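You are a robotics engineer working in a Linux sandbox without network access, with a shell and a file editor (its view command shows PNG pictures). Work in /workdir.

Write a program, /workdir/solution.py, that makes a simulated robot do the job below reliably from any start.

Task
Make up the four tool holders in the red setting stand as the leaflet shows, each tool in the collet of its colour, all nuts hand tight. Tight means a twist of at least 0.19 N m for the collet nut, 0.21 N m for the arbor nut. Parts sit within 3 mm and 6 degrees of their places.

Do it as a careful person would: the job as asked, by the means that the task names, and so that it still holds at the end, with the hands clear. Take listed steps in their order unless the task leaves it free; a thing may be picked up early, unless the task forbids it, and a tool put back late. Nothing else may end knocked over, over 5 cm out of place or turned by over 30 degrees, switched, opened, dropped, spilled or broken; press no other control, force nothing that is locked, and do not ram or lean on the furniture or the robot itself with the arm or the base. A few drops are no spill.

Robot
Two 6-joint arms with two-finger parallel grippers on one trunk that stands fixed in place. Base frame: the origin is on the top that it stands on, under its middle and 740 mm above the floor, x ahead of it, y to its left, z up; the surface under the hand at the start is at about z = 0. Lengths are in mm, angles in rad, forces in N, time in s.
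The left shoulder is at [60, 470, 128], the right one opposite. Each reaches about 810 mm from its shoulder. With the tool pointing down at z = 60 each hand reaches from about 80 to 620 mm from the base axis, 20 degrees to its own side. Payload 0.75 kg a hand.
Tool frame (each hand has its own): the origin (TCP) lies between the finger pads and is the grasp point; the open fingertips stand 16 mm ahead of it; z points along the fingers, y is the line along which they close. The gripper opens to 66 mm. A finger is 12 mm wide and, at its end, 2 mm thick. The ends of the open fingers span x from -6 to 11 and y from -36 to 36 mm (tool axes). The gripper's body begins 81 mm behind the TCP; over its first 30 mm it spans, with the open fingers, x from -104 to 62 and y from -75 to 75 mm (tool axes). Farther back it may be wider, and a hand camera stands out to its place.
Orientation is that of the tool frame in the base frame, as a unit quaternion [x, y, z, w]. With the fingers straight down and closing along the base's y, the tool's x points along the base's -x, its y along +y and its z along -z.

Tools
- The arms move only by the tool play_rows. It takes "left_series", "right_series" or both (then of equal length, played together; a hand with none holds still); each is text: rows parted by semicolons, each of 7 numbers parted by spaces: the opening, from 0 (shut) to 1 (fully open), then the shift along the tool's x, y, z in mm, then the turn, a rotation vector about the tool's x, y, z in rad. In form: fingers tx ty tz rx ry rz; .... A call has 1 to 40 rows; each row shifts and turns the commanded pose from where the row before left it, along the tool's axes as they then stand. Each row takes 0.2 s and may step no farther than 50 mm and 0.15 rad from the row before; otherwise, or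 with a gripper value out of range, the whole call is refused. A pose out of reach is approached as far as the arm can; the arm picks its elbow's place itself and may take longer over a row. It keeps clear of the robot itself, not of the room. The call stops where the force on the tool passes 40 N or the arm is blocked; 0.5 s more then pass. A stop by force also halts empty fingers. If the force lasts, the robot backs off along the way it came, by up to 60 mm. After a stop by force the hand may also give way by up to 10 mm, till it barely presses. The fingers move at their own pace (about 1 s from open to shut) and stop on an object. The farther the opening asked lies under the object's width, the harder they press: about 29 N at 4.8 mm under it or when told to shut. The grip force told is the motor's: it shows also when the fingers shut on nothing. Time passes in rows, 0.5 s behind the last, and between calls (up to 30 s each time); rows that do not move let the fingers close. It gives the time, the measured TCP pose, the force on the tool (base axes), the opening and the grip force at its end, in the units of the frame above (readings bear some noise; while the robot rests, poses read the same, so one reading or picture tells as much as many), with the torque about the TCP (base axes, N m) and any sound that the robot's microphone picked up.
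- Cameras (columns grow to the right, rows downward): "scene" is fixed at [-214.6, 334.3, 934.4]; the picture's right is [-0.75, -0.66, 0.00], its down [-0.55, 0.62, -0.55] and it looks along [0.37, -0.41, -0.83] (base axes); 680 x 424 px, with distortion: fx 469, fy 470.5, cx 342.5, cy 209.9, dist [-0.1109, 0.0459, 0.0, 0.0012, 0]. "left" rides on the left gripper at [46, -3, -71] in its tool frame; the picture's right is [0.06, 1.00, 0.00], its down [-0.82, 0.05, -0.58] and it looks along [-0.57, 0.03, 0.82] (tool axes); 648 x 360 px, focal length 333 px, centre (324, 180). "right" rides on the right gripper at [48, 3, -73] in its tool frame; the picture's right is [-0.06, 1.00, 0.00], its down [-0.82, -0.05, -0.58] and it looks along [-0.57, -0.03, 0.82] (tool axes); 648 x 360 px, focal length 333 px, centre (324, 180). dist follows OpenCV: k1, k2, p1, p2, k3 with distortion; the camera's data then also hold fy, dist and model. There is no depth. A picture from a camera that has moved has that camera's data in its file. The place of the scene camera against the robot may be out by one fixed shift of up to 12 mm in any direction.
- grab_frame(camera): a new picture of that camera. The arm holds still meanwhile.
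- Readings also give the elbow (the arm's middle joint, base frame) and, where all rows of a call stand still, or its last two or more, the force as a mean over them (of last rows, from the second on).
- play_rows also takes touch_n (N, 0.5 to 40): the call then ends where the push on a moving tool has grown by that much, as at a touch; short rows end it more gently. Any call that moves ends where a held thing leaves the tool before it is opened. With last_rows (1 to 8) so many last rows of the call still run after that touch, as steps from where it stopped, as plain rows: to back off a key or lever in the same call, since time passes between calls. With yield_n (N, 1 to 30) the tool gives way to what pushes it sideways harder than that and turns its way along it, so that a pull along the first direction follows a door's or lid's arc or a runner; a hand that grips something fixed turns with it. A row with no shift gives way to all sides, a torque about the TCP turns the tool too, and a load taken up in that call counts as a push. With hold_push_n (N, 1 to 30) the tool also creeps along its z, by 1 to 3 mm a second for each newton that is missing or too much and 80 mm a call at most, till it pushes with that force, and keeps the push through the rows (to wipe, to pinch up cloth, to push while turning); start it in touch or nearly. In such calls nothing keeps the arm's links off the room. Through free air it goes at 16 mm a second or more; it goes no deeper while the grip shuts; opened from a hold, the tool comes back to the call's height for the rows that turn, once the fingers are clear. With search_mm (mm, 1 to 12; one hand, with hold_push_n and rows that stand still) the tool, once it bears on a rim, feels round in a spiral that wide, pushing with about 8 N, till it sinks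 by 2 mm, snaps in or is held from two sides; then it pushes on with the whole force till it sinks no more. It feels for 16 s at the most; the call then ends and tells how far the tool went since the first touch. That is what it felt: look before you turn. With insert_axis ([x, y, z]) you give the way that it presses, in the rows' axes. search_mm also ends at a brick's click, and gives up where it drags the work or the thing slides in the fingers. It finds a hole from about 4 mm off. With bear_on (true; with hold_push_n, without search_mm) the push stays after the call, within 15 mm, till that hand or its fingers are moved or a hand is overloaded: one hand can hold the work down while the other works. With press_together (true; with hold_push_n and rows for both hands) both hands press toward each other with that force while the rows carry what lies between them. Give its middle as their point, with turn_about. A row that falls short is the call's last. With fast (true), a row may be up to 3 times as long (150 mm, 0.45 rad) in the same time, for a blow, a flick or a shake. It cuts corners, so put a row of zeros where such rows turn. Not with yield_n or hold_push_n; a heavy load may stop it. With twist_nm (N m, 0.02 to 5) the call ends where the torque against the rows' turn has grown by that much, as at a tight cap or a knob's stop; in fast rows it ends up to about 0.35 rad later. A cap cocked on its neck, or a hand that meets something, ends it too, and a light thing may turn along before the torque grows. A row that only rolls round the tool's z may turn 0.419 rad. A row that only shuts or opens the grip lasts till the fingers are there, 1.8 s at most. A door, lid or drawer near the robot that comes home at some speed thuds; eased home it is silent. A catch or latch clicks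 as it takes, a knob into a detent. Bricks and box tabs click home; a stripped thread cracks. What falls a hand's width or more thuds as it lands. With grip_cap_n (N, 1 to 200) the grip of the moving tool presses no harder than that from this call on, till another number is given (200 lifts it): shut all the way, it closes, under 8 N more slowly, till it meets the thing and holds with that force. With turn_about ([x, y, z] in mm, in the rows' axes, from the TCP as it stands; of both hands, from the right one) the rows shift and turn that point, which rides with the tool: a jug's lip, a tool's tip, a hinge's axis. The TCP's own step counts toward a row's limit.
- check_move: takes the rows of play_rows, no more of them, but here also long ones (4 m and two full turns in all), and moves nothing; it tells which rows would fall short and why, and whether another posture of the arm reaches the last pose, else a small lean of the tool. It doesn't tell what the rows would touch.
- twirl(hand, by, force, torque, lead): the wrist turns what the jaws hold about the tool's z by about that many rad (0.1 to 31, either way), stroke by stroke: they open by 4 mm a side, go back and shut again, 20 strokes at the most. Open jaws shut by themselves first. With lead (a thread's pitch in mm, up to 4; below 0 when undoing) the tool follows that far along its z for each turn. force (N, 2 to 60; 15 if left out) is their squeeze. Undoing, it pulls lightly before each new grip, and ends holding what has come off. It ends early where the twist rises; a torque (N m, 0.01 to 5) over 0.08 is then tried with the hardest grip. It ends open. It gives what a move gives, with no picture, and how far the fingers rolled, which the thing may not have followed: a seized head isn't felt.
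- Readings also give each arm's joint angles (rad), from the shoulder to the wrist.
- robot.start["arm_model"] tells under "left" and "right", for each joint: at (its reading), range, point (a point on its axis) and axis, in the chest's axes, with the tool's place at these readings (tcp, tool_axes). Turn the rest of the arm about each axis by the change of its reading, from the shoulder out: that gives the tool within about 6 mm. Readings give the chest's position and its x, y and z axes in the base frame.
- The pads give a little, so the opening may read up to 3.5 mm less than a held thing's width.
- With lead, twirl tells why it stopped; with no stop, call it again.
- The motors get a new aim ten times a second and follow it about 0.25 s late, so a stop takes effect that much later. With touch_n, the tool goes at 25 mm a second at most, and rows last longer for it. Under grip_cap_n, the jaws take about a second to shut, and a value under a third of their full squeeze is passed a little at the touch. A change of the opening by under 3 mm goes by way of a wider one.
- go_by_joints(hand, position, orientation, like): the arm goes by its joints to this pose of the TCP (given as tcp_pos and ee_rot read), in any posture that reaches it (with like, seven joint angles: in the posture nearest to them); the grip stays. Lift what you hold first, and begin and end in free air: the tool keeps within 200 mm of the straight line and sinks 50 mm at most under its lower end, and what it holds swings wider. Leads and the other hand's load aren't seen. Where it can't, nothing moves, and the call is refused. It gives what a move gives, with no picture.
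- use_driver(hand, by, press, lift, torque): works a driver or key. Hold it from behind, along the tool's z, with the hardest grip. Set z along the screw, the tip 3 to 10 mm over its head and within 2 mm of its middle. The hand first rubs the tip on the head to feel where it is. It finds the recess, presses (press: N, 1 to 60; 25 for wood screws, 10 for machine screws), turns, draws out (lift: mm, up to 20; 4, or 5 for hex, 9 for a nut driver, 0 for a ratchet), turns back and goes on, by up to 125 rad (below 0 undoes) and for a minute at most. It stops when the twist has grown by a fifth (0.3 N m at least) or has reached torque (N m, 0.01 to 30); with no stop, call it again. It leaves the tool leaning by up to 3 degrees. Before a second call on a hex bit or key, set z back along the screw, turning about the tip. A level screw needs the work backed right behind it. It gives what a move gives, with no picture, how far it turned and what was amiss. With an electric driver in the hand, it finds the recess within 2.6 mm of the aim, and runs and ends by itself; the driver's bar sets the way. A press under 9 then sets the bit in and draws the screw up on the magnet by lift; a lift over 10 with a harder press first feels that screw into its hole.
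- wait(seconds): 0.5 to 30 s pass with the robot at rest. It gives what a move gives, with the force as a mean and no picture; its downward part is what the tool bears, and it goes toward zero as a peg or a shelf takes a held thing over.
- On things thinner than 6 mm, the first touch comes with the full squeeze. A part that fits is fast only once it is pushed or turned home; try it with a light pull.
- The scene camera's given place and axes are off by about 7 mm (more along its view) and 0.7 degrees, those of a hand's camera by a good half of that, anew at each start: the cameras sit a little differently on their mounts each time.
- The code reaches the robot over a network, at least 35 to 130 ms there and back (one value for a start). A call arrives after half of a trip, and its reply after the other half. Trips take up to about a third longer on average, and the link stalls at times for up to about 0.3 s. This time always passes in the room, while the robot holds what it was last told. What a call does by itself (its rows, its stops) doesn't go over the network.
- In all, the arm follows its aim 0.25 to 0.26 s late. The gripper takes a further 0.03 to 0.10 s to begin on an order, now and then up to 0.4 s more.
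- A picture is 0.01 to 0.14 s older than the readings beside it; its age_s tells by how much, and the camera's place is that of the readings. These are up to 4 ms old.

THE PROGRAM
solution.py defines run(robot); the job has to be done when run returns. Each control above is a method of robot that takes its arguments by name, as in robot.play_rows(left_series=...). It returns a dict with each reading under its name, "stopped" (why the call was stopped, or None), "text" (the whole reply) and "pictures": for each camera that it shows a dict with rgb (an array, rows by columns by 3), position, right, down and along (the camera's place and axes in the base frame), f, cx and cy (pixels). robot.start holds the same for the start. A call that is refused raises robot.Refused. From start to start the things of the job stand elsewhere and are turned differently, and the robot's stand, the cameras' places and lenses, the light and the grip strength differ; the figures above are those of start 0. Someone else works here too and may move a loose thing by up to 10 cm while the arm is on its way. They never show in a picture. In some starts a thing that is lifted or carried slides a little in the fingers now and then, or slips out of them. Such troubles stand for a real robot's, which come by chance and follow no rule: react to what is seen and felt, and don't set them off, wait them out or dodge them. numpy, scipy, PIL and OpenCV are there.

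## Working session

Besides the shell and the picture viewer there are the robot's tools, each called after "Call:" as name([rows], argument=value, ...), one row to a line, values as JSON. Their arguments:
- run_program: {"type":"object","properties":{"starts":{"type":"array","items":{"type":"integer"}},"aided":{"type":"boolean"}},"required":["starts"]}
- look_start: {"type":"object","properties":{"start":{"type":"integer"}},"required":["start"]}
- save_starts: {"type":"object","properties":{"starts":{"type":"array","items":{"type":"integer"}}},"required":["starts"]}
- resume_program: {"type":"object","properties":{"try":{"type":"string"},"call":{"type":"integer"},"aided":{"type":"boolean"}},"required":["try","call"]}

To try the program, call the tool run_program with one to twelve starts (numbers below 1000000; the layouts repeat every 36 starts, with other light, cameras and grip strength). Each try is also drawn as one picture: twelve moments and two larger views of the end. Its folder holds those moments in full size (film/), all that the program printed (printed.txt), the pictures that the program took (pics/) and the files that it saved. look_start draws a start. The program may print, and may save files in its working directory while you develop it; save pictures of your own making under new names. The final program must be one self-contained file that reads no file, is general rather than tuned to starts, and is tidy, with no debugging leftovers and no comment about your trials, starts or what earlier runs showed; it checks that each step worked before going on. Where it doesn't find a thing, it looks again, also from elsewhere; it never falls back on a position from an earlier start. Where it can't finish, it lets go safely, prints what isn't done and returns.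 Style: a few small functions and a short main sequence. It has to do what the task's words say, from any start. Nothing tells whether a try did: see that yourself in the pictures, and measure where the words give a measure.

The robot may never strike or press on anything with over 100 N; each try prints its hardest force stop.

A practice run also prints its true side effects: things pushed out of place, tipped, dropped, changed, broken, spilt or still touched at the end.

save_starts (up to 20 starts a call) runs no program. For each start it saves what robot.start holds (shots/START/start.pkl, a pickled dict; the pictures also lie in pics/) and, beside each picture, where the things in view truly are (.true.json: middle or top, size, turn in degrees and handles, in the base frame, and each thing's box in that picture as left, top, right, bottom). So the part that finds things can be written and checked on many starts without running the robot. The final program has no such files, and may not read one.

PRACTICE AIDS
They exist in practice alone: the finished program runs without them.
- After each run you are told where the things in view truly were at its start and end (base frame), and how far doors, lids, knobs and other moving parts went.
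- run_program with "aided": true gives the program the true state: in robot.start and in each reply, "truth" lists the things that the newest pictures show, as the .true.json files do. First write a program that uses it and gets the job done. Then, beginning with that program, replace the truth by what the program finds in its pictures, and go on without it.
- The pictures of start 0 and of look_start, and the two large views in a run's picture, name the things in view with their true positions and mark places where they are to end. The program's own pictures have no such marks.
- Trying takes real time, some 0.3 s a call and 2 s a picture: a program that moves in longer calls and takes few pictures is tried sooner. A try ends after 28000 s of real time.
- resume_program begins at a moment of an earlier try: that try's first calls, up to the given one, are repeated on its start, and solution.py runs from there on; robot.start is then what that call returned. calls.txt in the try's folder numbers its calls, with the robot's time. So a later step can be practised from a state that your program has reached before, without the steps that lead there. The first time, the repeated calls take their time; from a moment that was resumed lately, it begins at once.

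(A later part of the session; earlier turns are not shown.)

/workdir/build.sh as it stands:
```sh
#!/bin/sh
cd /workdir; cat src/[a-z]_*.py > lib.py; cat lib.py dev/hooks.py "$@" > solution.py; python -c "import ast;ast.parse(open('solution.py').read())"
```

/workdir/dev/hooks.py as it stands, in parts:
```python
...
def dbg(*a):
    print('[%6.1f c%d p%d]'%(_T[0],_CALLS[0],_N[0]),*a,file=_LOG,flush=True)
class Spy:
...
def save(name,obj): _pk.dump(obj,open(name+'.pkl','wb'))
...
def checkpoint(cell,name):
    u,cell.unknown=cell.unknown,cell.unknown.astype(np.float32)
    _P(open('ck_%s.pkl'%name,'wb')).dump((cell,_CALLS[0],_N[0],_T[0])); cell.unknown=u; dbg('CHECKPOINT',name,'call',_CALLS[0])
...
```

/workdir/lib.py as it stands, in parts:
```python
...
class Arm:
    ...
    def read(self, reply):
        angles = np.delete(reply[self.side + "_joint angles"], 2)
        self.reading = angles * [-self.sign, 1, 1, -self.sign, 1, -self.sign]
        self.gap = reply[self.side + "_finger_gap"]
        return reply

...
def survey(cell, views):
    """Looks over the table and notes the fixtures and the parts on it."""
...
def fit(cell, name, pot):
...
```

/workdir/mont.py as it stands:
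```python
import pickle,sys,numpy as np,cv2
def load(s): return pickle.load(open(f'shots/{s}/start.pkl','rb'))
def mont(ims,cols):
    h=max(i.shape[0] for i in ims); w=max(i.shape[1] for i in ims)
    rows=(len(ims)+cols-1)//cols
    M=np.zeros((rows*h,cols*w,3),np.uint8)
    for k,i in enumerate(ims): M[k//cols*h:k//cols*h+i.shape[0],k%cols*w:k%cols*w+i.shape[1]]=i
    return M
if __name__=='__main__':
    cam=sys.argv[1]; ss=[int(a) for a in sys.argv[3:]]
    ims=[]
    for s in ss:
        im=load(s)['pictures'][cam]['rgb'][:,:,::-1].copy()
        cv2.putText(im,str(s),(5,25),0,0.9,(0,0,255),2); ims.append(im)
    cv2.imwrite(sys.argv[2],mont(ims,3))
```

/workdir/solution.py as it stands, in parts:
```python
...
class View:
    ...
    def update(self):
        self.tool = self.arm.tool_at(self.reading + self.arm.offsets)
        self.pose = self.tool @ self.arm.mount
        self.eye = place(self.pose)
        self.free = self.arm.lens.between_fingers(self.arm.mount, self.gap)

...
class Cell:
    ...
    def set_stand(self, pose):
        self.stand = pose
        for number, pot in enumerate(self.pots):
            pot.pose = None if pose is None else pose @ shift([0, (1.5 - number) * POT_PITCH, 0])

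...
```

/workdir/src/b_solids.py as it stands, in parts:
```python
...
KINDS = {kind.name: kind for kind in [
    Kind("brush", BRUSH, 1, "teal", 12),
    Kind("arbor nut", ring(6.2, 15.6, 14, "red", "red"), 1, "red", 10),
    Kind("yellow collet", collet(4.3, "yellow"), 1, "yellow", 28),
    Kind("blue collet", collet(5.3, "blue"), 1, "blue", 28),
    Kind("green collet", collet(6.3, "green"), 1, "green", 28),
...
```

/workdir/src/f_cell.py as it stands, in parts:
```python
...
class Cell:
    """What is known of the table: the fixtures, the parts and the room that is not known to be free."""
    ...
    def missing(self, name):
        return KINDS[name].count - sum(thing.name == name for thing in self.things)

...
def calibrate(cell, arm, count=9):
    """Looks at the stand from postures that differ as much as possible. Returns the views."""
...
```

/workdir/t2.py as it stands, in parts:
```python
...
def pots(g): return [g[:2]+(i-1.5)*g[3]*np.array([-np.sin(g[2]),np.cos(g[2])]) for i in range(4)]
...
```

```bash
cd /workdir && cat src/j_work.py dev/hooks.py dev/r5.py src/g_find.py
```

```text
# ---------------------------------------------------------------- taking and giving

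def close_to(arm):
    return lambda joints: 2 * length(joints - arm.joints)


def centred(in_hand):
    """A part's pose in the hand once the flat pads have closed on it."""
    axis = unit(in_hand[:3, Z] * [1, 0, 1])
    return shift(place(in_hand) * [1, 0, 1]) @ spin(Y, np.arctan2(axis[X], axis[Z]))


def look_closely(cell, view, thing, doubt):
    """Measures a thing anew in a near view, if it is still there. Returns the match."""
    seen, match = fitted([view], thing, cell.around([thing]), doubt, (14, 9, 5, 3, 2))
    dbg("look", thing.name, "pic", view.n, "match %.2f" % match, seen.centre - thing.centre, "at", place(seen.pose), seen.axis)
    if match > 0.25:
        thing.pose = seen.pose
    return match


def pick(cell, thing, plan):
    arm, grip = plan.arm, plan.grip
    arm.opening = OPEN
    view = cell.look_from(arm, arm.solve(plan.hover))
    if look_closely(cell, view, thing, resting_doubt(thing)) < 0.25:
        raise Trouble("the %s is not where it was" % thing.name)
    plan = stance(arm, grip, Place(cell, thing, thing.pose, 50), prefer=close_to(arm))
    if plan is None:
        raise Trouble("no room for the fingers at the %s" % thing.name)
    arm.opening = plan.opening
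    m1 = settle(arm, shift(min(30, thing.top() - thing.underside() + 5) * UP) @ plan.tool, 2.0)
    m2 = settle(arm, plan.tool, 1.5, step=8)
    before = arm.tool
    arm.set_opening(0)
    dbg("gripped", thing.name, arm.side, "h %.0f tilt %.0f cost %.1f open %.0f miss %.1f %.1f gap %.1f" % (grip.height, np.degrees(grip.tilt), plan.cost, plan.opening, m1, m2, arm.gap), to_twist(inverse(before) @ arm.tool)[3:])
    if not grip.width - 5.5 < arm.gap < grip.width + 3:
        raise Trouble("the fingers missed the %s" % thing.name)
    arm.held, arm.in_hand, thing.pose = thing, centred(inverse(arm.tool) @ thing.pose), None
    glide(arm, plan.hover, 10)


def look_at_load(arm, view):
    """Measures how the part sits in the hand."""
    thing = arm.held.at(view.tool @ arm.in_hand)
    pose, _, share = fit_edges([view], [thing], [], view.tool, doubt_of([0.01, 0.08, 0.01], [2, 0.5, 2]), (14, 9, 5, 3, 2))
    dbg("load", thing.name, "pic", view.n, "share %.2f gap %.1f" % (share, arm.gap), to_twist(inverse(view.tool) @ pose) * [57, 57, 57, 1, 1, 1])
    if share > 0.25:
        arm.in_hand = inverse(view.tool) @ pose @ arm.in_hand


def sighted(view, where, load):
    """The pose of a place as this view has it; that takes out what is left of the arm's errors."""
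    pose, _, share = fit_edges([view], where.column, [load], where.pose, doubt_of(0.002, [2, 2, 1]), (10, 6, 3, 2))
    dbg("target share %.2f" % share, place(pose) - place(where.pose))
    return pose if share > 0.3 else where.pose


def carry(cell, arm, grip, where):
    """Takes the held part over a place, and returns the stance for giving it there."""
    plan = stance(arm, grip, where, arm.in_hand)
    if plan is None:
        raise Trouble("the %s cannot be taken to its place" % arm.held.name)
    cell.move(arm, arm.solve(plan.hover), 0.6 if arm.held.name in HOLDERS else 0.9)
    view = arm.look()
    look_at_load(arm, view)
    if where.column:
        where.pose = sighted(view, where, arm.held.at(view.tool @ arm.in_hand))
    plan = stance(arm, grip, where, arm.in_hand, close_to(arm))
    if plan is None:
        raise Trouble("the %s sits badly in the fingers" % arm.held.name)
    return plan


def part_way(plan, height):
    """The tool on its way down from the hover, when it is still so high."""
    share = min(1.0, height / (plan.hover[Z, 3] - plan.tool[Z, 3]))
    return plan.tool @ from_twist(share * to_twist(inverse(plan.tool) @ plan.hover))


def feel_in(arm):
    """Lets the held part seek its hole and pushes it home."""
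    arm.play([arm.row()] * 3, hold_push_n=6, search_mm=4, insert_axis=[float(value) for value in -arm.in_hand[:3, Z]])
    arm.forget_command()


def screw_on(arm):
    for _ in range(4):
        reply = arm.read(arm.robot.twirl(hand=arm.side, by=25, force=15, torque=0.3, lead=1.5))
        dbg("nut at", place(arm.tool @ arm.in_hand)); tr(arm.held.name)
        if reply["stopped"]:
            break
    arm.forget_command()
    arm.opening = arm.gap


def put(cell, plan, where):
    arm, thing = plan.arm, plan.arm.held
    nose = place(arm.in_hand) + thing.solid.bottom * arm.in_hand[:3, Z]
    miss = settle(arm, part_way(plan, where.mouth + 4), 2.0 if thing.name in HOLDERS else 1.0, nose)
    dbg("over", "miss %.1f" % miss, place(inverse(where.pose) @ arm.tool @ arm.in_hand))
    if thing.name in HOLDERS or not where.column:
        settle(arm, plan.tool, 1.5, step=8)
    elif thing.name in COLLETS:
        glide(arm, plan.tool, 5, free=False)
    else:
        if thing.name == "collet nut":
            settle(arm, part_way(plan, 12), 1.0, nose, 10)
        feel_in(arm)
    dbg("put at", place(inverse(where.pose) @ arm.tool @ arm.in_hand))
    if where.final and thing.name in NUTS:
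        arm.look()
        screw_on(arm)
    arm.set_opening(plan.opening)
    thing.pose, arm.held = where.pose @ shift((SEATED[thing.name] - LET_GO[thing.name]) * bool(where.column) * UP), None
    if thing.name in HOLDERS and where.column:
        thing.pose = thing.pose @ shift(KEY_HEIGHT * UP)
    glide(arm, part_way(plan, 25))
    arm.opening = OPEN
    glide(arm, plan.hover)


def turn_onto_keys(cell, holder):
    """Turns a holder in its pot, bearing down lightly, till the pot's keys drop into its slots."""
    where = Place(cell, holder, holder.pose, 0)
    where.rise = 45
    plans = [stance(arm, GRIPS[holder.name][0], where, prefer=lambda joints: 20 * (np.abs(joints[:, 5]) < 0.9)) for arm in cell.arms]
    plan = min(filter(None, plans), key=lambda plan: plan.cost + effort(plan.arm, plan.arm.solve(plan.hover)))
    arm = plan.arm
    arm.opening = OPEN
    look_closely(cell, cell.look_from(arm, arm.solve(plan.hover)), holder, doubt_of(0.01, [1, 1, 5]))
    plan = stance(arm, plan.grip, where, prefer=close_to(arm))
    arm.opening = plan.opening
    settle(arm, plan.tool, 1.5)
    arm.set_opening(0)
    z0, q0 = arm.tool[Z, 3], arm.joints[5]
    roll = arm.row(np.array([0, 0, -0.14 * np.sign(arm.joints[5]), 0, 0, 0]))
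    if _N[0] % 2:
        glide(arm, shift(-7 * UP) @ arm.tool, free=False)
        arm.play([roll] * 25, twist_nm=0.25)
    else:
        arm.play([arm.row()] * 3 + [roll] * 25, twist_nm=0.25, hold_push_n=4)
    dbg("keyed z", arm.tool[Z, 3] - z0, "turn", arm.joints[5] - q0)
    arm.forget_command()
    arm.set_opening(OPEN)
    glide(arm, shift(45 * UP) @ arm.tool)
    holder.pose = holder.pose @ shift(-KEY_HEIGHT * UP)
    return arm


def fit(cell, name, pot):
    for _ in range(4):
        t0 = _time.process_time()
        loose = [thing for thing in cell.things if thing.name == name and not thing.fitted]
        (cost, take, where), thing = min([(plan_move(cell, thing, pot), thing) for thing in loose], key=lambda entry: entry[0][0])
        dbg("PLAN", name, "cost %.1f" % cost, "from", thing.centre, "to", place(where.pose), where.pose[:3, Z], "cpu %.1f" % (_time.process_time() - t0))
        if take is None:
            raise Trouble("no way to take the %s" % name)
        pick(cell, thing, take)
        put(cell, carry(cell, take.arm, take.grip, where), where)
        arm = turn_onto_keys(cell, thing) if where.final and name in HOLDERS else take.arm
        pose = thing.pose
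        look_closely(cell, arm.look(), thing, doubt_of(0.03, [1, 1, 5]) if where.column else resting_doubt(thing)); tr(name)
        if where.final:
            thing.fitted, thing.pose = True, pot.pose @ shift(SEATED[name] * UP)
            return


# ---- development hooks
import pickle as _pk, time as _time, os as _os
np.set_printoptions(suppress=True, linewidth=200, precision=2)
_LOG=open('log.txt','w'); _T=[0.0]; _N=[0]; _CALLS=[0]; _TRUTH=[None]; _MOV=[]
def dbg(*a):
    print('[%6.1f c%d p%d]'%(_T[0],_CALLS[0],_N[0]),*a,file=_LOG,flush=True)
class Spy:
    def __init__(s,robot): s._r=robot; s.start=robot.start; s.Refused=robot.Refused; _TRUTH[0]=robot.start.get('truth')
    def __getattr__(s,name):
        f=getattr(s._r,name)
        def call(**kw):
            r=f(**kw); _CALLS[0]+=1; _T[0]=r.get('t',_T[0])
            if r.get('truth'): _TRUTH[0]=r['truth']
            if name=='check_move': return r
            if name!='grab_frame' and (name!='play_rows' or len(kw)>1 or r['stopped'] or 'out of reach' in r['text']):
                side=kw.get('hand') or ('left' if 'left_series' in kw else 'right')
                dbg('  CALL',name,{k:v for k,v in kw.items() if 'series' not in k},'stopped',r['stopped'],'|',short(r,side))
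            elif name=='play_rows' and ('ound' in r['text'] or 'heard' in r['text']): dbg('  SOUND',short(r,'left' if 'left_series' in kw else 'right'))
            return r
        return call
def short(r,side):
    keep=[l for l in r['text'].split('\n') if not l.startswith(('left_','right_','chest','t:','stops so','stopped')) and 'joints allow' not in l]
    return ' '.join(keep)[:420]+' F%s T%s gap %s'%(r.get(side+'_wrist_force'),r.get(side+'_ft_torque'),r.get(side+'_finger_gap'))
_look=Arm.look
def look(s):
    v=_look(s); v.n=_N[0]; _N[0]+=1
    _os.makedirs('v',exist_ok=True); cv2.imwrite('v/%03d.png'%v.n,v.rgb[...,::-1])
    _pk.dump(dict(side=s.side,reading=v.reading,gap=v.gap,errors=s.errors,built_mount=s.built_mount,shoulder=s.built_shoulder,grey=s.lens.grey,truth=_TRUTH[0],t=_T[0],call=_CALLS[0],
                  held=None if s.held is None else (s.held.name,s.in_hand)),open('v/%03d.pkl'%v.n,'wb'))
    return v
Arm.look=look
_follow=Arm.follow
def follow(s,path,free=True,**kw):
    q0=s.reading; r=_follow(s,path,free,**kw)
    _MOV.append((s.side,q0,np.array(path)-s.offsets,s.command.copy(),s.reading,s.bias.copy(),free,s.held is not None)); return r
Arm.follow=follow
_fit=fit_edges
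def save(name,obj): _pk.dump(obj,open(name+'.pkl','wb'))
class _P(_pk.Pickler):
    def persistent_id(s,o):
        if isinstance(o,type) and globals().get(o.__name__) is o: return ('g',o.__name__)
        if isinstance(o,Spy): return ('r',)
        if isinstance(o,Solid): return ('s',[k for k in KINDS if KINDS[k].solid is o][0])
def checkpoint(cell,name):
    u,cell.unknown=cell.unknown,cell.unknown.astype(np.float32)
    _P(open('ck_%s.pkl'%name,'wb')).dump((cell,_CALLS[0],_N[0],_T[0])); cell.unknown=u; dbg('CHECKPOINT',name,'call',_CALLS[0])
def restore(robot,path):
    class U(_pk.Unpickler):
        def persistent_load(s,p): return globals()[p[1]] if p[0]=='g' else robot if p[0]=='r' else KINDS[p[1]].solid
    cell,_CALLS[0],_N[0],_T[0]=U(open(path,'rb')).load(); return cell
def tr(*names):
    for t in _TRUTH[0] or []:
        if any(n in t['name'] for n in names): dbg('   TRUE',t['name'],t['centre'],'yaw',t['yaw'],'tilt',t['tilt'],t.get('foot_top_z'))
def run(robot):
    robot=Spy(robot); cell=Cell(robot); t0=_time.process_time()
    views=[v for arm in cell.arms for v in calibrate(cell,arm,10)]
    survey(cell,views)
    save('cal',([a.errors for a in cell.arms],cell.stand,[(s[0].side,)+s[1:] for s in cell.sightings],[a.lens.grey for a in cell.arms]))
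    dbg([n for n in KINDS if cell.missing(n)]); checkpoint(cell,'survey')
    try:
        for name,n in [('arbor',3),('chuck',2),('green collet',2),('end mill',2),('collet nut',2),('spacer',3),('brush',3),('washer',3),('arbor nut',3),('chuck',1),('chuck',0)]:
            fit(cell,name,cell.pots[n])
    except Trouble as e: print(e)
# ---------------------------------------------------------------- finding the fixtures

BOARD_TOP = 24.0
BOARD_SIZE = np.array([260.0, 244.0])
TOOL_HOLES = np.array([[108.0, y, 8] for y in (-72, 0, 72)])
LEAFLET_LEAN, LEAFLET_WIDTH, LEAFLET_HEIGHT = np.radians(30), 420.0, 268.0


def slab(pose, low, high, top):
    return carried(pose, grid(span(low[X], high[X], 3), span(low[Y], high[Y], 3), [top]))


def printed_points(views):
    """Places of the small features that several views share beyond the stand."""
    sift, features, points = cv2.SIFT_create(600), [], [np.zeros((0, 3))]
    for view in views:
        beyond = view.on_level(np.dstack(np.indices((HEIGHT, WIDTH))[::-1]), 0)[..., X] > 420
        keys, looks = sift.detectAndCompute(cv2.cvtColor(view.rgb, cv2.COLOR_RGB2GRAY), (beyond & view.free).astype(np.uint8))
        if len(keys) < 20:
            continue
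        rays, looks = view.rays(np.array([key.pt for key in keys])), unit(looks)
        for eye, other_rays, other_looks in features:
            alike = looks @ other_looks.T
            match = alike.argmax(1)
            mutual = (alike.argmax(0)[match] == np.arange(len(match))) & (alike.max(1) > 0.85)
            own, other = rays[mutual], other_rays[match[mutual]]
            normal = np.cross(own, other)
            reach = (np.cross(eye - view.eye, other) * normal).sum(1) / (length(normal) ** 2 + 1e-12)
            meet = (np.abs(unit(normal) @ (eye - view.eye)) < 2) & (length(normal) > 0.15) & (reach > 50)
            points.append((view.eye + reach[:, None] * own)[meet])
        features.append((view.eye, rays, looks))
    return np.vstack(points)


def find_leaflet(views):
    """Points on top of the leaflet and its prop, or None."""
    points = printed_points(views)
    points = points[(np.abs(points - [580, 0, 145]) < [220, 650, 130]).all(1)]
    on_sheet, best = points[:0], None
    for yaw in np.radians(span(-30, 30, 0.5)):
        turned = carried(spin(Z, -yaw), points)
        foot = turned[:, X] - np.tan(LEAFLET_LEAN) * turned[:, Z]
        line = np.convolve(np.bincount(np.clip(foot, 0, 999).astype(int), minlength=9), np.ones(5), "same").argmax()
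        if np.sum(np.abs(foot - line) < 3) > len(on_sheet):
            on_sheet, best = turned[np.abs(foot - line) < 3], spin(Z, yaw) @ shift([line, 0, 0])
    if len(on_sheet) < 40:
        return None
    across = np.sort(on_sheet[:, Y])
    first = np.argmax(np.searchsorted(across, across + LEAFLET_WIDTH - 20) - np.arange(len(across)))
    across = across[(across >= across[first]) & (across < across[first] + LEAFLET_WIDTH - 20)]
    cover = grid(span(-4, 230, 3), span(across[-2] - LEAFLET_WIDTH + 5, across[1] + LEAFLET_WIDTH - 5, 3), [0])
    cover[:, Z] = np.clip((cover[:, X] + 4) / np.tan(LEAFLET_LEAN), 6, LEAFLET_HEIGHT)
    return carried(best, cover)


def consensus(views, images, height):
    """The mean of the views' images on a level, steep and near views counting most, and the weight behind it."""
    rows, columns = np.ogrid[:PLAN_SHAPE[0], :PLAN_SHAPE[1]]
    total, weights = 0, 1e-6
    for view, image in zip(views, images):
        below, drop = (view.eye[:2] - PLAN_CORNER) / PLAN_CELL, (view.eye[Z] - height) / PLAN_CELL
        weight = (drop ** 2 / ((rows - below[X]) ** 2 + (columns - below[Y]) ** 2 + drop ** 2)).astype(np.float32) ** 3
        total = total + view.plan(image * view.free, height) * weight
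        weights = weights + view.plan(view.free, height) * weight
    return (total / weights).astype(np.float32), weights


def find_board(views):
    """The pose of the wooden board, or None."""
    wood, weight = consensus(views, (view.mask("wood") for view in views), BOARD_TOP)
    gain = ((wood - 0.35) * (weight > 0.02)).astype(np.float32)
    best, best_score = None, 0.2 * BOARD_SIZE.prod() / PLAN_CELL ** 2
    for yaw in np.radians(span(-44, 44, 1)):
        outline = carried(spin(Z, yaw), np.array([[-1, -1, 0], [1, -1, 0], [1, 1, 0], [-1, 1, 0]]) * np.r_[BOARD_SIZE / 2, 0])
        shape = cv2.fillConvexPoly(np.zeros((181, 181), np.float32), np.round(outline[:, [Y, X]] / PLAN_CELL + 90).astype(np.int32), 1)
        score = cv2.filter2D(gain, -1, shape, borderType=cv2.BORDER_CONSTANT) * BOARD_SIZE.prod() / PLAN_CELL ** 2 / shape.sum()
        if score.max() > best_score:
            best, best_score = shift(plan_points(score == score.max(), 0)[0]) @ spin(Z, yaw), score.max()
    return best


def find_rack(views):
    """The pose of the rack of white pots, or None."""
    bright, weight = consensus(views, (np.minimum(view.hsv(view.rgb)[..., 2], 1.15) * view.mask("white") for view in views), RACK_POT.top)
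    radius = np.hypot(*np.ogrid[-20:21, -20:21]) * PLAN_CELL
    bands = [((radius > low) & (radius < high)).astype(np.float32) for low, high in ((10, 15), (19, 25), (29, 35))]
    inner, rim, outer = (cv2.filter2D(bright, -1, band / band.sum()) for band in bands)
    rims = (rim - np.maximum(inner, outer)) * (weight > 0.05)
    places = plan_points((rims > 0.1) & (rims == cv2.dilate(rims, np.ones((3, 3)))), 0)
    corners = grid([0, RACK_PITCH], [0, RACK_PITCH], [0])
    poses = (shift(places)[:, None] @ spin(Z, circle(240))).reshape(-1, 4, 4)
    scores = np.sort(rims[plan_cells(carried(poses, corners))], 1)[:, 1:].mean(1)
    return poses[scores.argmax()] @ shift([RACK_PITCH / 2, RACK_PITCH / 2, 0]) if np.any(scores > 0.12) else None
```

```bash
cd /workdir && ./build.sh dev/r5.py
```

```text
(no output)
```

Call:
run_program(starts=[1,8,11,0], aided=true)

```text
start 1: the program crashed; ended at 136 s after 66 calls; force stops 0; side effects: none; picture: runs/017_start1/film.png
truly, at the start (base frame, mm): collet chuck middle [354.0, 326.0, 22.0], turned 114.0 degrees; yellow collet middle [165.0, -159.0, 17.0], turned -92.0 degrees; drill middle [435.0, -464.0, 56.0], turned -90.0 degrees; collet chuck middle [216.0, 7.0, 22.0], turned -85.0 degrees; blue collet middle [511.0, -454.0, 17.0], turned 13.0 degrees; reamer middle [435.0, -320.0, 58.0], turned -90.0 degrees; collet chuck middle [403.0, 3.0, 20.0], turned 42.0 degrees; green collet middle [392.0, -564.0, 17.0], turned -131.0 degrees; end mill middle [435.0, -392.0, 50.0], turned -90.0 degrees; brush arbor middle [77.0, 214.0, 22.0], turned 165.0 degrees; spacer sleeve middle [232.0, -292.0, 32.0], turned -90.0 degrees; deburring brush middle [242.0, -355.0, 31.0], turned 163.0 degrees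; brush washer middle [232.0, -435.0, 29.0], turned -90.0 degrees; collet nut middle [369.0, -310.0, 35.0], turned 139.0 degrees; collet nut middle [315.0, -392.0, 35.0], turned -90.0 degrees; collet nut middle [294.0, -484.0, 35.0], turned 151.0 degrees
truly, at the end (base frame, mm): collet chuck middle [354.0, 326.0, 22.0], turned 114.0 degrees; yellow collet middle [165.0, -159.0, 17.0], turned -92.0 degrees; drill middle [435.0, -464.0, 56.0], turned -90.0 degrees; collet chuck middle [216.0, 7.0, 22.0], turned -85.0 degrees; blue collet middle [511.0, -454.0, 17.0], turned 13.0 degrees; reamer middle [435.0, -320.0, 58.0], turned -90.0 degrees; collet chuck middle [403.0, 3.0, 20.0], turned 42.0 degrees; green collet middle [392.0, -564.0, 17.0], turned -131.0 degrees; end mill middle [435.0, -392.0, 50.0], turned -90.0 degrees; brush arbor middle [77.0, 214.0, 22.0], turned 165.0 degrees; spacer sleeve middle [232.0, -292.0, 32.0], turned -90.0 degrees; deburring brush middle [242.0, -355.0, 31.0], turned 163.0 degrees; brush washer middle [232.0, -435.0, 29.0], turned -90.0 degrees; collet nut middle [369.0, -310.0, 35.0], turned 139.0 degrees; collet nut middle [315.0, -392.0, 35.0], turned -90.0 degrees; collet nut middle [294.0, -484.0, 35.0], turned 151.0 degrees
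Traceback (most recent call last):
  File "solution.py", line 1697, in run
    dbg([n for n in KINDS if cell.missing(n)]); checkpoint(cell,'survey')
                                                ~~~~~~~~~~^^^^^^^^^^^^^^^
  File "solution.py", line 1684, in checkpoint
    _P(open('ck_%s.pkl'%name,'wb')).dump((cell,_CALLS[0],_N[0],_T[0])); cell.unknown=u; dbg('CHECKPOINT',name,'call',_CALLS[0])
    ~~~~~~~~~~~~~~~~~~~~~~~~~~~~~~~~~~~~^^^^^^^^^^^^^^^^^^^^^^^^^^^^^^
  File "solution.py", line 1681, in persistent_id
    if isinstance(o,Solid): return ('s',[k for k in KINDS if KINDS[k].solid is o][0])
                                        ~~~~~~~~~~~~~~~~~~~~~~~~~~~~~~~~~~~~~~~~~^^^
IndexError: list index out of range

start 8: the program crashed; ended at 154 s after 75 calls; force stops 0; side effects: none; picture: runs/017_start8/film.png
truly, at the start (base frame, mm): collet chuck middle [420.0, 26.0, 22.0], turned -172.0 degrees; yellow collet middle [529.0, -499.0, 17.0], turned 9.0 degrees; drill middle [443.0, -453.0, 56.0], turned -86.0 degrees; collet chuck middle [223.0, 13.0, 24.0], turned 8.0 degrees; blue collet middle [455.0, -562.0, 17.0], turned -23.0 degrees; reamer middle [434.0, -309.0, 58.0], turned -86.0 degrees; collet chuck middle [372.0, -58.0, 22.0], turned 28.0 degrees; green collet middle [179.0, -74.0, 17.0], turned -4.0 degrees; end mill middle [439.0, -381.0, 50.0], turned -86.0 degrees; brush arbor middle [233.0, 379.0, 22.0], turned -95.0 degrees; deburring brush middle [234.0, -365.0, 31.0], turned -86.0 degrees; brush washer middle [239.0, -438.0, 29.0], turned -86.0 degrees; collet nut middle [314.0, -317.0, 35.0], turned -86.0 degrees; collet nut middle [342.0, -378.0, 35.0], turned 29.0 degrees; collet nut middle [332.0, -485.0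, 35.0], turned 10.0 degrees; arbor nut middle [243.0, -496.0, 31.0], turned -86.0 degrees
truly, at the end (base frame, mm): collet chuck middle [420.0, 26.0, 22.0], turned -172.0 degrees; yellow collet middle [529.0, -499.0, 17.0], turned 9.0 degrees; drill middle [443.0, -453.0, 56.0], turned -86.0 degrees; collet chuck middle [223.0, 13.0, 24.0], turned 8.0 degrees; blue collet middle [455.0, -562.0, 17.0], turned -23.0 degrees; reamer middle [434.0, -309.0, 58.0], turned -86.0 degrees; collet chuck middle [372.0, -58.0, 22.0], turned 28.0 degrees; green collet middle [179.0, -74.0, 17.0], turned -4.0 degrees; end mill middle [439.0, -381.0, 50.0], turned -86.0 degrees; brush arbor middle [233.0, 379.0, 22.0], turned -95.0 degrees; spacer sleeve middle [229.0, -295.0, 32.0], turned -86.0 degrees; deburring brush middle [234.0, -365.0, 31.0], turned -86.0 degrees; brush washer middle [239.0, -438.0, 29.0], turned -86.0 degrees; collet nut middle [314.0, -317.0, 35.0], turned -86.0 degrees; collet nut middle [342.0, -378.0, 35.0], turned 29.0 degrees; collet nut middle [332.0, -485.0, 35.0], turned 10.0 degrees
Traceback (most recent call last):
  File "solution.py", line 1697, in run
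    dbg([n for n in KINDS if cell.missing(n)]); checkpoint(cell,'survey')
                                                ~~~~~~~~~~^^^^^^^^^^^^^^^
  File "solution.py", line 1684, in checkpoint
    _P(open('ck_%s.pkl'%name,'wb')).dump((cell,_CALLS[0],_N[0],_T[0])); cell.unknown=u; dbg('CHECKPOINT',name,'call',_CALLS[0])
    ~~~~~~~~~~~~~~~~~~~~~~~~~~~~~~~~~~~~^^^^^^^^^^^^^^^^^^^^^^^^^^^^^^
  File "solution.py", line 1681, in persistent_id
    if isinstance(o,Solid): return ('s',[k for k in KINDS if KINDS[k].solid is o][0])
                                        ~~~~~~~~~~~~~~~~~~~~~~~~~~~~~~~~~~~~~~~~~^^^
IndexError: list index out of range

start 11: the program crashed; ended at 156 s after 71 calls; force stops 0; side effects: none; picture: runs/017_start11/film.png
truly, at the start (base frame, mm): collet chuck middle [207.0, -72.0, 22.0], turned 21.0 degrees; yellow collet middle [172.0, -164.0, 17.0], turned 155.0 degrees; collet chuck middle [398.0, 32.0, 22.0], turned -15.0 degrees; blue collet middle [416.0, -564.0, 17.0], turned 36.0 degrees; reamer middle [453.0, -323.0, 58.0], turned -90.0 degrees; collet chuck middle [241.0, 360.0, 22.0], turned -5.0 degrees; green collet middle [391.0, -150.0, 17.0], turned 174.0 degrees; end mill middle [453.0, -395.0, 50.0], turned -90.0 degrees; brush arbor middle [507.0, 321.0, 23.0], turned -133.0 degrees; spacer sleeve middle [250.0, -295.0, 32.0], turned -90.0 degrees; deburring brush middle [250.0, -365.0, 31.0], turned -90.0 degrees; brush washer middle [250.0, -438.0, 29.0], turned -90.0 degrees; collet nut middle [333.0, -323.0, 35.0], turned -90.0 degrees; collet nut middle [346.0, -403.0, 35.0], turned 100.0 degrees; collet nut middle [330.0, -487.0, 35.0], turned 106.0 degrees; arbor nut middle [250.0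, -497.0, 31.0], turned -90.0 degrees
truly, at the end (base frame, mm): collet chuck middle [207.0, -72.0, 22.0], turned 21.0 degrees; yellow collet middle [172.0, -164.0, 17.0], turned 155.0 degrees; drill middle [453.0, -467.0, 56.0], turned -90.0 degrees; collet chuck middle [398.0, 32.0, 22.0], turned -15.0 degrees; blue collet middle [416.0, -564.0, 17.0], turned 36.0 degrees; reamer middle [453.0, -323.0, 58.0], turned -90.0 degrees; collet chuck middle [241.0, 360.0, 22.0], turned -5.0 degrees; green collet middle [391.0, -150.0, 17.0], turned 174.0 degrees; end mill middle [453.0, -395.0, 50.0], turned -90.0 degrees; brush arbor middle [507.0, 321.0, 23.0], turned -133.0 degrees; spacer sleeve middle [250.0, -295.0, 32.0], turned -90.0 degrees; deburring brush middle [250.0, -365.0, 31.0], turned -90.0 degrees; brush washer middle [250.0, -438.0, 29.0], turned -90.0 degrees; collet nut middle [333.0, -323.0, 35.0], turned -90.0 degrees; collet nut middle [346.0, -403.0, 35.0], turned 100.0 degrees; collet nut middle [330.0, -487.0, 35.0], turned 106.0 degrees
Traceback (most recent call last):
  File "solution.py", line 1697, in run
    dbg([n for n in KINDS if cell.missing(n)]); checkpoint(cell,'survey')
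                                                ~~~~~~~~~~^^^^^^^^^^^^^^^
  File "solution.py", line 1684, in checkpoint
    _P(open('ck_%s.pkl'%name,'wb')).dump((cell,_CALLS[0],_N[0],_T[0])); cell.unknown=u; dbg('CHECKPOINT',name,'call',_CALLS[0])
    ~~~~~~~~~~~~~~~~~~~~~~~~~~~~~~~~~~~~^^^^^^^^^^^^^^^^^^^^^^^^^^^^^^
  File "solution.py", line 1681, in persistent_id
    if isinstance(o,Solid): return ('s',[k for k in KINDS if KINDS[k].solid is o][0])
                                        ~~~~~~~~~~~~~~~~~~~~~~~~~~~~~~~~~~~~~~~~~^^^
IndexError: list index out of range

start 0: the program crashed; ended at 144 s after 70 calls; force stops 0; side effects: none; picture: runs/017_start0/film.png
truly, at the start (base frame, mm): collet chuck middle [167.0, 158.0, 22.0], turned -90.0 degrees; yellow collet middle [491.0, -497.0, 17.0], turned -177.0 degrees; drill middle [415.0, -369.0, 56.0], turned -88.0 degrees; collet chuck middle [185.0, 236.0, 22.0], turned 129.0 degrees; blue collet middle [502.0, -370.0, 17.0], turned 143.0 degrees; reamer middle [410.0, -225.0, 58.0], turned -88.0 degrees; collet chuck middle [376.0, -5.0, 20.0], turned 145.0 degrees; green collet middle [438.0, -116.0, 17.0], turned -142.0 degrees; end mill middle [412.0, -297.0, 50.0], turned -88.0 degrees; brush arbor middle [373.0, 217.0, 23.0], turned -111.0 degrees; spacer sleeve middle [206.0, -205.0, 32.0], turned -88.0 degrees; deburring brush middle [208.0, -275.0, 31.0], turned -88.0 degrees; brush washer middle [211.0, -348.0, 29.0], turned -88.0 degrees; collet nut middle [356.0, -210.0, 35.0], turned 162.0 degrees; collet nut middle [293.0, -302.0, 35.0], turned -88.0 degrees; collet nut middle [307.0, -393.0, 35.0], turned -164.0 degrees
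truly, at the end (base frame, mm): collet chuck middle [167.0, 158.0, 22.0], turned -90.0 degrees; yellow collet middle [491.0, -497.0, 17.0], turned -177.0 degrees; drill middle [415.0, -369.0, 56.0], turned -88.0 degrees; collet chuck middle [185.0, 236.0, 22.0], turned 129.0 degrees; blue collet middle [502.0, -370.0, 17.0], turned 143.0 degrees; reamer middle [410.0, -225.0, 58.0], turned -88.0 degrees; collet chuck middle [376.0, -5.0, 20.0], turned 145.0 degrees; green collet middle [438.0, -116.0, 17.0], turned -142.0 degrees; end mill middle [412.0, -297.0, 50.0], turned -88.0 degrees; brush arbor middle [373.0, 217.0, 23.0], turned -111.0 degrees; spacer sleeve middle [206.0, -205.0, 32.0], turned -88.0 degrees; deburring brush middle [208.0, -275.0, 31.0], turned -88.0 degrees; brush washer middle [211.0, -348.0, 29.0], turned -88.0 degrees; collet nut middle [356.0, -210.0, 35.0], turned 162.0 degrees; collet nut middle [293.0, -302.0, 35.0], turned -88.0 degrees; collet nut middle [307.0, -393.0, 35.0], turned -164.0 degrees
Traceback (most recent call last):
  File "solution.py", line 1697, in run
    dbg([n for n in KINDS if cell.missing(n)]); checkpoint(cell,'survey')
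                                                ~~~~~~~~~~^^^^^^^^^^^^^^^
  File "solution.py", line 1684, in checkpoint
    _P(open('ck_%s.pkl'%name,'wb')).dump((cell,_CALLS[0],_N[0],_T[0])); cell.unknown=u; dbg('CHECKPOINT',name,'call',_CALLS[0])
    ~~~~~~~~~~~~~~~~~~~~~~~~~~~~~~~~~~~~^^^^^^^^^^^^^^^^^^^^^^^^^^^^^^
  File "solution.py", line 1681, in persistent_id
    if isinstance(o,Solid): return ('s',[k for k in KINDS if KINDS[k].solid is o][0])
                                        ~~~~~~~~~~~~~~~~~~~~~~~~~~~~~~~~~~~~~~~~~^^^
IndexError: list index out of range
```

```bash
cd /workdir && python - <<'E'
s=open('dev/hooks.py').read()
s=s.replace("""        if isinstance(o,Solid): return ('s',[k for k in KINDS if KINDS[k].solid is o][0])""","""        if isinstance(o,Solid):
            own=[k for k in KINDS if KINDS[k].solid is o]
            return ('s',own[0]) if own else ('g',[k for k,v in globals().items() if v is o][0])""")
s+='''
def guarded(f):
    def run(robot):
        import traceback
        try: f(Spy(robot))
        except Exception as e:
            dbg(traceback.format_exc()); print('EXC',repr(e)[:100])
        dbg('END cpu %.0f'%_time.process_time())
    return run
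'''
open('dev/hooks.py','w').write(s)
E
cat > dev/r5.py <<'E'
@guarded
def run(robot):
    cell=Cell(robot)
    views=[v for arm in cell.arms for v in calibrate(cell,arm,10)]
    survey(cell,views)
    save('cal',([a.errors for a in cell.arms],cell.stand,[(s[0].side,)+s[1:] for s in cell.sightings],[a.lens.grey for a in cell.arms]))
    dbg([n for n in KINDS if cell.missing(n)]); checkpoint(cell,'survey')
    for name,n in [('arbor',3),('chuck',2),('green collet',2),('end mill',2),('collet nut',2),('spacer',3),('brush',3),('washer',3),('arbor nut',3),('chuck',1),('chuck',0)]:
        fit(cell,name,cell.pots[n])
E
./build.sh dev/r5.py; cat off.py; cat t25.py
```

```text
import pickle,glob,re,os,time
from lib import *
from mont import load,mont
from truths import truth
np.set_printoptions(suppress=True,precision=2,linewidth=200)
def open_run(run):
    s=int(run.split('start')[1]); d='runs/'+run
    class R: start=load(s%36)
    cell=Cell(R); err,st,sg,greys=pickle.load(open(d+'/cal.pkl','rb')); views=[]; cell.set_stand(st)
    arms={a.side:a for a in cell.arms}
    P=[pickle.load(open(f,'rb')) for f in sorted(glob.glob(d+'/v/*.pkl'))]
    for p in P: a=arms[p['side']]; a.built_mount,a.built_shoulder=p['built_mount'],p['shoulder']
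    for a,e,g in zip(cell.arms,err,greys): a.set_errors(e); a.lens.grey=g
    cell.sightings=[(arms[x[0]],)+tuple(x[1:]) for x in sg]
    for i,p in enumerate(P):
        v=View(arms[p['side']],cv2.imread(d+'/v/%03d.png'%i)[...,::-1].copy(),p['reading'],p['gap']); v.n=i; v.info=p; views.append(v)
    return cell,views
NM={'collet chuck':'chuck','brush arbor':'arbor','spacer sleeve':'spacer','deburring brush':'brush','brush washer':'washer'}
def true_thing(t):
    so=KINDS[NM.get(t['name'],t['name'])].solid; a,b=np.radians([t['yaw'],t['tilt']]); ax=np.array([np.cos(a)*np.sin(b),np.sin(a)*np.sin(b),np.cos(b)])
    return Thing(NM.get(t['name'],t['name']),so,pointing(np.array(t['centre'])-so.middle*ax,ax))
def true_things(s): return [true_thing(t) for t in truth(s) if NM.get(t['name'],t['name']) in KINDS]
def draw(view,things,others=(),im=None,col=(0,255,0)):
    im=view.rgb[...,::-1].copy() if im is None else im
    for t in things:
        p,_,_=visible_edges(view,[t],[o for o in others if o is not t])
        for u in view.project(p): im[int(round(u[1])),int(round(u[0]))]=col
    return im
def crop(view,im,thing,size=200,R=None):
    c=view.project(thing.centre); r=(R or thing.solid.bound*1.25)*332.6/length(thing.centre-view.eye); k=size/2/r
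    return cv2.warpAffine(im,np.array([[k,0,size/2-k*c[0]],[0,k,size/2-k*c[1]]]),(size,size),flags=cv2.INTER_CUBIC)
from t18 import *
import lib
lib.dbg=lambda *a:None
def surveyed(s):
    f='tmp/things2_%d.pkl'%s; cell,views=open_run(f'011_start{s}'); views=[v for v in views if v.gap>60]
    if os.path.exists(f):
        cell.slabs,cell.board,cell.rack_pots,cell.sockets,T=pickle.load(open(f,'rb')); cell.things=[Thing(n,KINDS[n].solid,p) for n,p in T]; cell.unknown[:,2]=40
    else:
        lib.sweep=lambda *a:[]; survey(cell,views); recognise(cell,views,HOLDERS,True)
        pickle.dump((cell.slabs,cell.board,cell.rack_pots,cell.sockets,[(t.name,t.pose) for t in cell.things]),open(f,'wb'))
    return cell,views
if __name__=='__main__':
  for s in map(int,sys.argv[1:]):
    cell,views=surveyed(s); print('start',s,place(cell.stand).round()[:2],end=' '); t0=time.time()
    for name,n in [('arbor',3),('chuck',2),('chuck',1),('chuck',0),*zip(COLLETS,range(3)),*zip(CUTTERS,range(3)),*zip(['collet nut']*3,range(3)),('spacer',3),('brush',3),('washer',3),('arbor nut',3)]:
        print('|',name[:3],end=' ')
        for k in range(3):
            loose=[t for t in cell.things if t.name==name and not t.fitted]
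            if not loose: print('none',end=''); break
            (c,take,where),t=min([(plan_move(cell,t,cell.pots[n]),t) for t in loose],key=lambda e:e[0][0])
            if take is None or c>999: print('FAIL',end=''); where.final=True
            else: print('%s%s%d/%.0f'%(take.arm.side[0].upper(),'h%d:'%take.grip.height if name in HOLDERS and take.grip.height!=10 else '',round(np.degrees(take.grip.tilt)),c),end='' if where.final else '>P ' if where.column else '>T ')
            t.pose=where.pose
            if where.final: t.fitted=True; t.pose=cell.pots[n].pose@shift(SEATED[name]*UP); break
    print(' %.0fs'%(time.time()-t0))
```

```bash
cd /workdir && cat > t27.py <<'E'
import os
os.makedirs('tmp/x',exist_ok=True)
src=open('solution.py').read()
from mont import load
class R: start=load(1)
os.chdir('tmp/x')
g={'__name__':'x'}; exec(src,g)
r=g['Spy'](type('RR',(),dict(start=R.start,Refused=Exception))())
cell=g['Cell'](r); cell.set_stand(g['shift']([300,0,0])); cell.sockets=[g['Thing']('socket',g['SOCKET'],g['shift']([1,2,3]))]
import sys,types
m=types.ModuleType('x'); m.__dict__.update(g); sys.modules['x']=m
g['checkpoint'](cell,'a'); print(g['restore'](r,'ck_a.pkl').sockets[0].solid is g['SOCKET'])
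E
python t27.py
```

```text
True
```

Call:
run_program(starts=[1,8,11,0], aided=true)

```text
start 1: the program ran to its end; ended at 259 s after 123 calls; force stops 1, the hardest at 44 N; side effects: ts chuck2 is still touched; picture: runs/018_start1/film.png
truly, at the start (base frame, mm): collet chuck middle [354.0, 326.0, 22.0], turned 114.0 degrees; yellow collet middle [165.0, -159.0, 17.0], turned -92.0 degrees; drill middle [435.0, -464.0, 56.0], turned -90.0 degrees; collet chuck middle [216.0, 7.0, 22.0], turned -85.0 degrees; blue collet middle [511.0, -454.0, 17.0], turned 13.0 degrees; reamer middle [435.0, -320.0, 58.0], turned -90.0 degrees; collet chuck middle [403.0, 3.0, 20.0], turned 42.0 degrees; green collet middle [392.0, -564.0, 17.0], turned -131.0 degrees; end mill middle [435.0, -392.0, 50.0], turned -90.0 degrees; brush arbor middle [77.0, 214.0, 22.0], turned 165.0 degrees; spacer sleeve middle [232.0, -292.0, 32.0], turned -90.0 degrees; deburring brush middle [242.0, -355.0, 31.0], turned 163.0 degrees; brush washer middle [232.0, -435.0, 29.0], turned -90.0 degrees; collet nut middle [369.0, -310.0, 35.0], turned 139.0 degrees; collet nut middle [315.0, -392.0, 35.0], turned -90.0 degrees; collet nut middle [294.0, -484.0, 35.0], turned 151.0 degrees
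truly, at the end (base frame, mm): collet chuck middle [354.0, 326.0, 22.0], turned 114.0 degrees; yellow collet middle [165.0, -159.0, 17.0], turned -92.0 degrees; drill middle [435.0, -464.0, 56.0], turned -90.0 degrees; collet chuck middle [216.0, 7.0, 22.0], turned -85.0 degrees; blue collet middle [511.0, -454.0, 17.0], turned 13.0 degrees; collet chuck middle [319.0, -123.0, 129.0], turned -146.0 degrees; green collet middle [392.0, -564.0, 17.0], turned -131.0 degrees; end mill middle [435.0, -392.0, 50.0], turned -90.0 degrees; brush arbor middle [295.0, -197.0, 91.0], turned -90.0 degrees; spacer sleeve middle [232.0, -292.0, 32.0], turned -90.0 degrees; deburring brush middle [242.0, -355.0, 31.0], turned 163.0 degrees; brush washer middle [232.0, -435.0, 29.0], turned -90.0 degrees; collet nut middle [369.0, -310.0, 35.0], turned 139.0 degrees; collet nut middle [315.0, -392.0, 35.0], turned -90.0 degrees; collet nut middle [294.0, -484.0, 35.0], turned 151.0 degrees; arbor nut middle [232.0, -494.0, 31.0], turned -90.0 degrees
EXC Trouble('the right hand was stopped')

start 8: the program ran to its end; ended at 288 s after 153 calls; force stops 0; side effects: none; picture: runs/018_start8/film.png
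truly, at the start (base frame, mm): collet chuck middle [420.0, 26.0, 22.0], turned -172.0 degrees; yellow collet middle [529.0, -499.0, 17.0], turned 9.0 degrees; drill middle [443.0, -453.0, 56.0], turned -86.0 degrees; collet chuck middle [223.0, 13.0, 24.0], turned 8.0 degrees; blue collet middle [455.0, -562.0, 17.0], turned -23.0 degrees; reamer middle [434.0, -309.0, 58.0], turned -86.0 degrees; collet chuck middle [372.0, -58.0, 22.0], turned 28.0 degrees; green collet middle [179.0, -74.0, 17.0], turned -4.0 degrees; end mill middle [439.0, -381.0, 50.0], turned -86.0 degrees; brush arbor middle [233.0, 379.0, 22.0], turned -95.0 degrees; deburring brush middle [234.0, -365.0, 31.0], turned -86.0 degrees; brush washer middle [239.0, -438.0, 29.0], turned -86.0 degrees; collet nut middle [314.0, -317.0, 35.0], turned -86.0 degrees; collet nut middle [342.0, -378.0, 35.0], turned 29.0 degrees; collet nut middle [332.0, -485.0, 35.0], turned 10.0 degrees; arbor nut middle [243.0, -496.0, 31.0], turned -86.0 degrees
truly, at the end (base frame, mm): collet chuck middle [420.0, 26.0, 22.0], turned -172.0 degrees; yellow collet middle [529.0, -499.0, 17.0], turned 9.0 degrees; drill middle [443.0, -453.0, 56.0], turned -86.0 degrees; collet chuck middle [295.0, -113.0, 77.0], turned -91.0 degrees; blue collet middle [455.0, -562.0, 17.0], turned -23.0 degrees; reamer middle [434.0, -309.0, 58.0], turned -86.0 degrees; collet chuck middle [372.0, -58.0, 22.0], turned 28.0 degrees; green collet middle [295.0, -113.0, 135.0], turned -55.0 degrees; end mill middle [439.0, -381.0, 50.0], turned -86.0 degrees; brush arbor middle [295.0, -198.0, 91.0], turned -91.0 degrees; spacer sleeve middle [229.0, -295.0, 32.0], turned -86.0 degrees; deburring brush middle [234.0, -365.0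, 31.0], turned -86.0 degrees; brush washer middle [239.0, -438.0, 29.0], turned -86.0 degrees; collet nut middle [314.0, -317.0, 35.0], turned -86.0 degrees; collet nut middle [342.0, -378.0, 35.0], turned 29.0 degrees; collet nut middle [332.0, -485.0, 35.0], turned 10.0 degrees
EXC Trouble('the end mill is not where it was')

start 11: the program ran to its end; ended at 202 s after 84 calls; force stops 0; side effects: ts arbor is still touched; ts arbor does not stay where it was left; picture: runs/018_start11/film.png
truly, at the start (base frame, mm): collet chuck middle [207.0, -72.0, 22.0], turned 21.0 degrees; yellow collet middle [172.0, -164.0, 17.0], turned 155.0 degrees; collet chuck middle [398.0, 32.0, 22.0], turned -15.0 degrees; blue collet middle [416.0, -564.0, 17.0], turned 36.0 degrees; reamer middle [453.0, -323.0, 58.0], turned -90.0 degrees; collet chuck middle [241.0, 360.0, 22.0], turned -5.0 degrees; green collet middle [391.0, -150.0, 17.0], turned 174.0 degrees; end mill middle [453.0, -395.0, 50.0], turned -90.0 degrees; brush arbor middle [507.0, 321.0, 23.0], turned -133.0 degrees; spacer sleeve middle [250.0, -295.0, 32.0], turned -90.0 degrees; deburring brush middle [250.0, -365.0, 31.0], turned -90.0 degrees; brush washer middle [250.0, -438.0, 29.0], turned -90.0 degrees; collet nut middle [333.0, -323.0, 35.0], turned -90.0 degrees; collet nut middle [346.0, -403.0, 35.0], turned 100.0 degrees; collet nut middle [330.0, -487.0, 35.0], turned 106.0 degrees; arbor nut middle [250.0, -497.0, 31.0], turned -90.0 degrees
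truly, at the end (base frame, mm): collet chuck middle [207.0, -72.0, 22.0], turned 21.0 degrees; yellow collet middle [172.0, -164.0, 17.0], turned 155.0 degrees; drill middle [453.0, -467.0, 56.0], turned -90.0 degrees; collet chuck middle [398.0, 32.0, 22.0], turned -15.0 degrees; blue collet middle [416.0, -564.0, 17.0], turned 36.0 degrees; reamer middle [453.0, -323.0, 58.0], turned -90.0 degrees; collet chuck middle [241.0, 360.0, 22.0], turned -5.0 degrees; green collet middle [391.0, -150.0, 17.0], turned 174.0 degrees; end mill middle [453.0, -395.0, 50.0], turned -90.0 degrees; brush arbor middle [294.0, -196.0, 142.0], turned 86.0 degrees; spacer sleeve middle [250.0, -295.0, 32.0], turned -90.0 degrees; deburring brush middle [250.0, -365.0, 31.0], turned -90.0 degrees; brush washer middle [250.0, -438.0, 29.0], turned -90.0 degrees; collet nut middle [333.0, -323.0, 35.0], turned -90.0 degrees; collet nut middle [346.0, -403.0, 35.0], turned 100.0 degrees; collet nut middle [330.0, -487.0, 35.0], turned 106.0 degrees
EXC Trouble('the left hand was stopped')

start 0: the program ran to its end; ended at 282 s after 144 calls; force stops 0; side effects: none; picture: runs/018_start0/film.png
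truly, at the start (base frame, mm): collet chuck middle [167.0, 158.0, 22.0], turned -90.0 degrees; yellow collet middle [491.0, -497.0, 17.0], turned -177.0 degrees; drill middle [415.0, -369.0, 56.0], turned -88.0 degrees; collet chuck middle [185.0, 236.0, 22.0], turned 129.0 degrees; blue collet middle [502.0, -370.0, 17.0], turned 143.0 degrees; reamer middle [410.0, -225.0, 58.0], turned -88.0 degrees; collet chuck middle [376.0, -5.0, 20.0], turned 145.0 degrees; green collet middle [438.0, -116.0, 17.0], turned -142.0 degrees; end mill middle [412.0, -297.0, 50.0], turned -88.0 degrees; brush arbor middle [373.0, 217.0, 23.0], turned -111.0 degrees; spacer sleeve middle [206.0, -205.0, 32.0], turned -88.0 degrees; deburring brush middle [208.0, -275.0, 31.0], turned -88.0 degrees; brush washer middle [211.0, -348.0, 29.0], turned -88.0 degrees; collet nut middle [356.0, -210.0, 35.0], turned 162.0 degrees; collet nut middle [293.0, -302.0, 35.0], turned -88.0 degrees; collet nut middle [307.0, -393.0, 35.0], turned -164.0 degrees
truly, at the end (base frame, mm): collet chuck middle [295.0, -13.0, 77.0], turned -90.0 degrees; yellow collet middle [491.0, -497.0, 17.0], turned -177.0 degrees; drill middle [415.0, -369.0, 56.0], turned -88.0 degrees; collet chuck middle [185.0, 236.0, 22.0], turned 129.0 degrees; blue collet middle [502.0, -370.0, 17.0], turned 143.0 degrees; reamer middle [410.0, -225.0, 58.0], turned -88.0 degrees; collet chuck middle [376.0, -5.0, 20.0], turned 145.0 degrees; green collet middle [296.0, -13.0, 135.0], turned -150.0 degrees; end mill middle [412.0, -297.0, 50.0], turned -88.0 degrees; brush arbor middle [295.0, -97.0, 91.0], turned 89.0 degrees; spacer sleeve middle [206.0, -205.0, 32.0], turned -88.0 degrees; deburring brush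 middle [208.0, -275.0, 31.0], turned -88.0 degrees; brush washer middle [211.0, -348.0, 29.0], turned -88.0 degrees; collet nut middle [356.0, -210.0, 35.0], turned 162.0 degrees; collet nut middle [293.0, -302.0, 35.0], turned -88.0 degrees; collet nut middle [307.0, -393.0, 35.0], turned -164.0 degrees
EXC Trouble('the end mill is not where it was')
```

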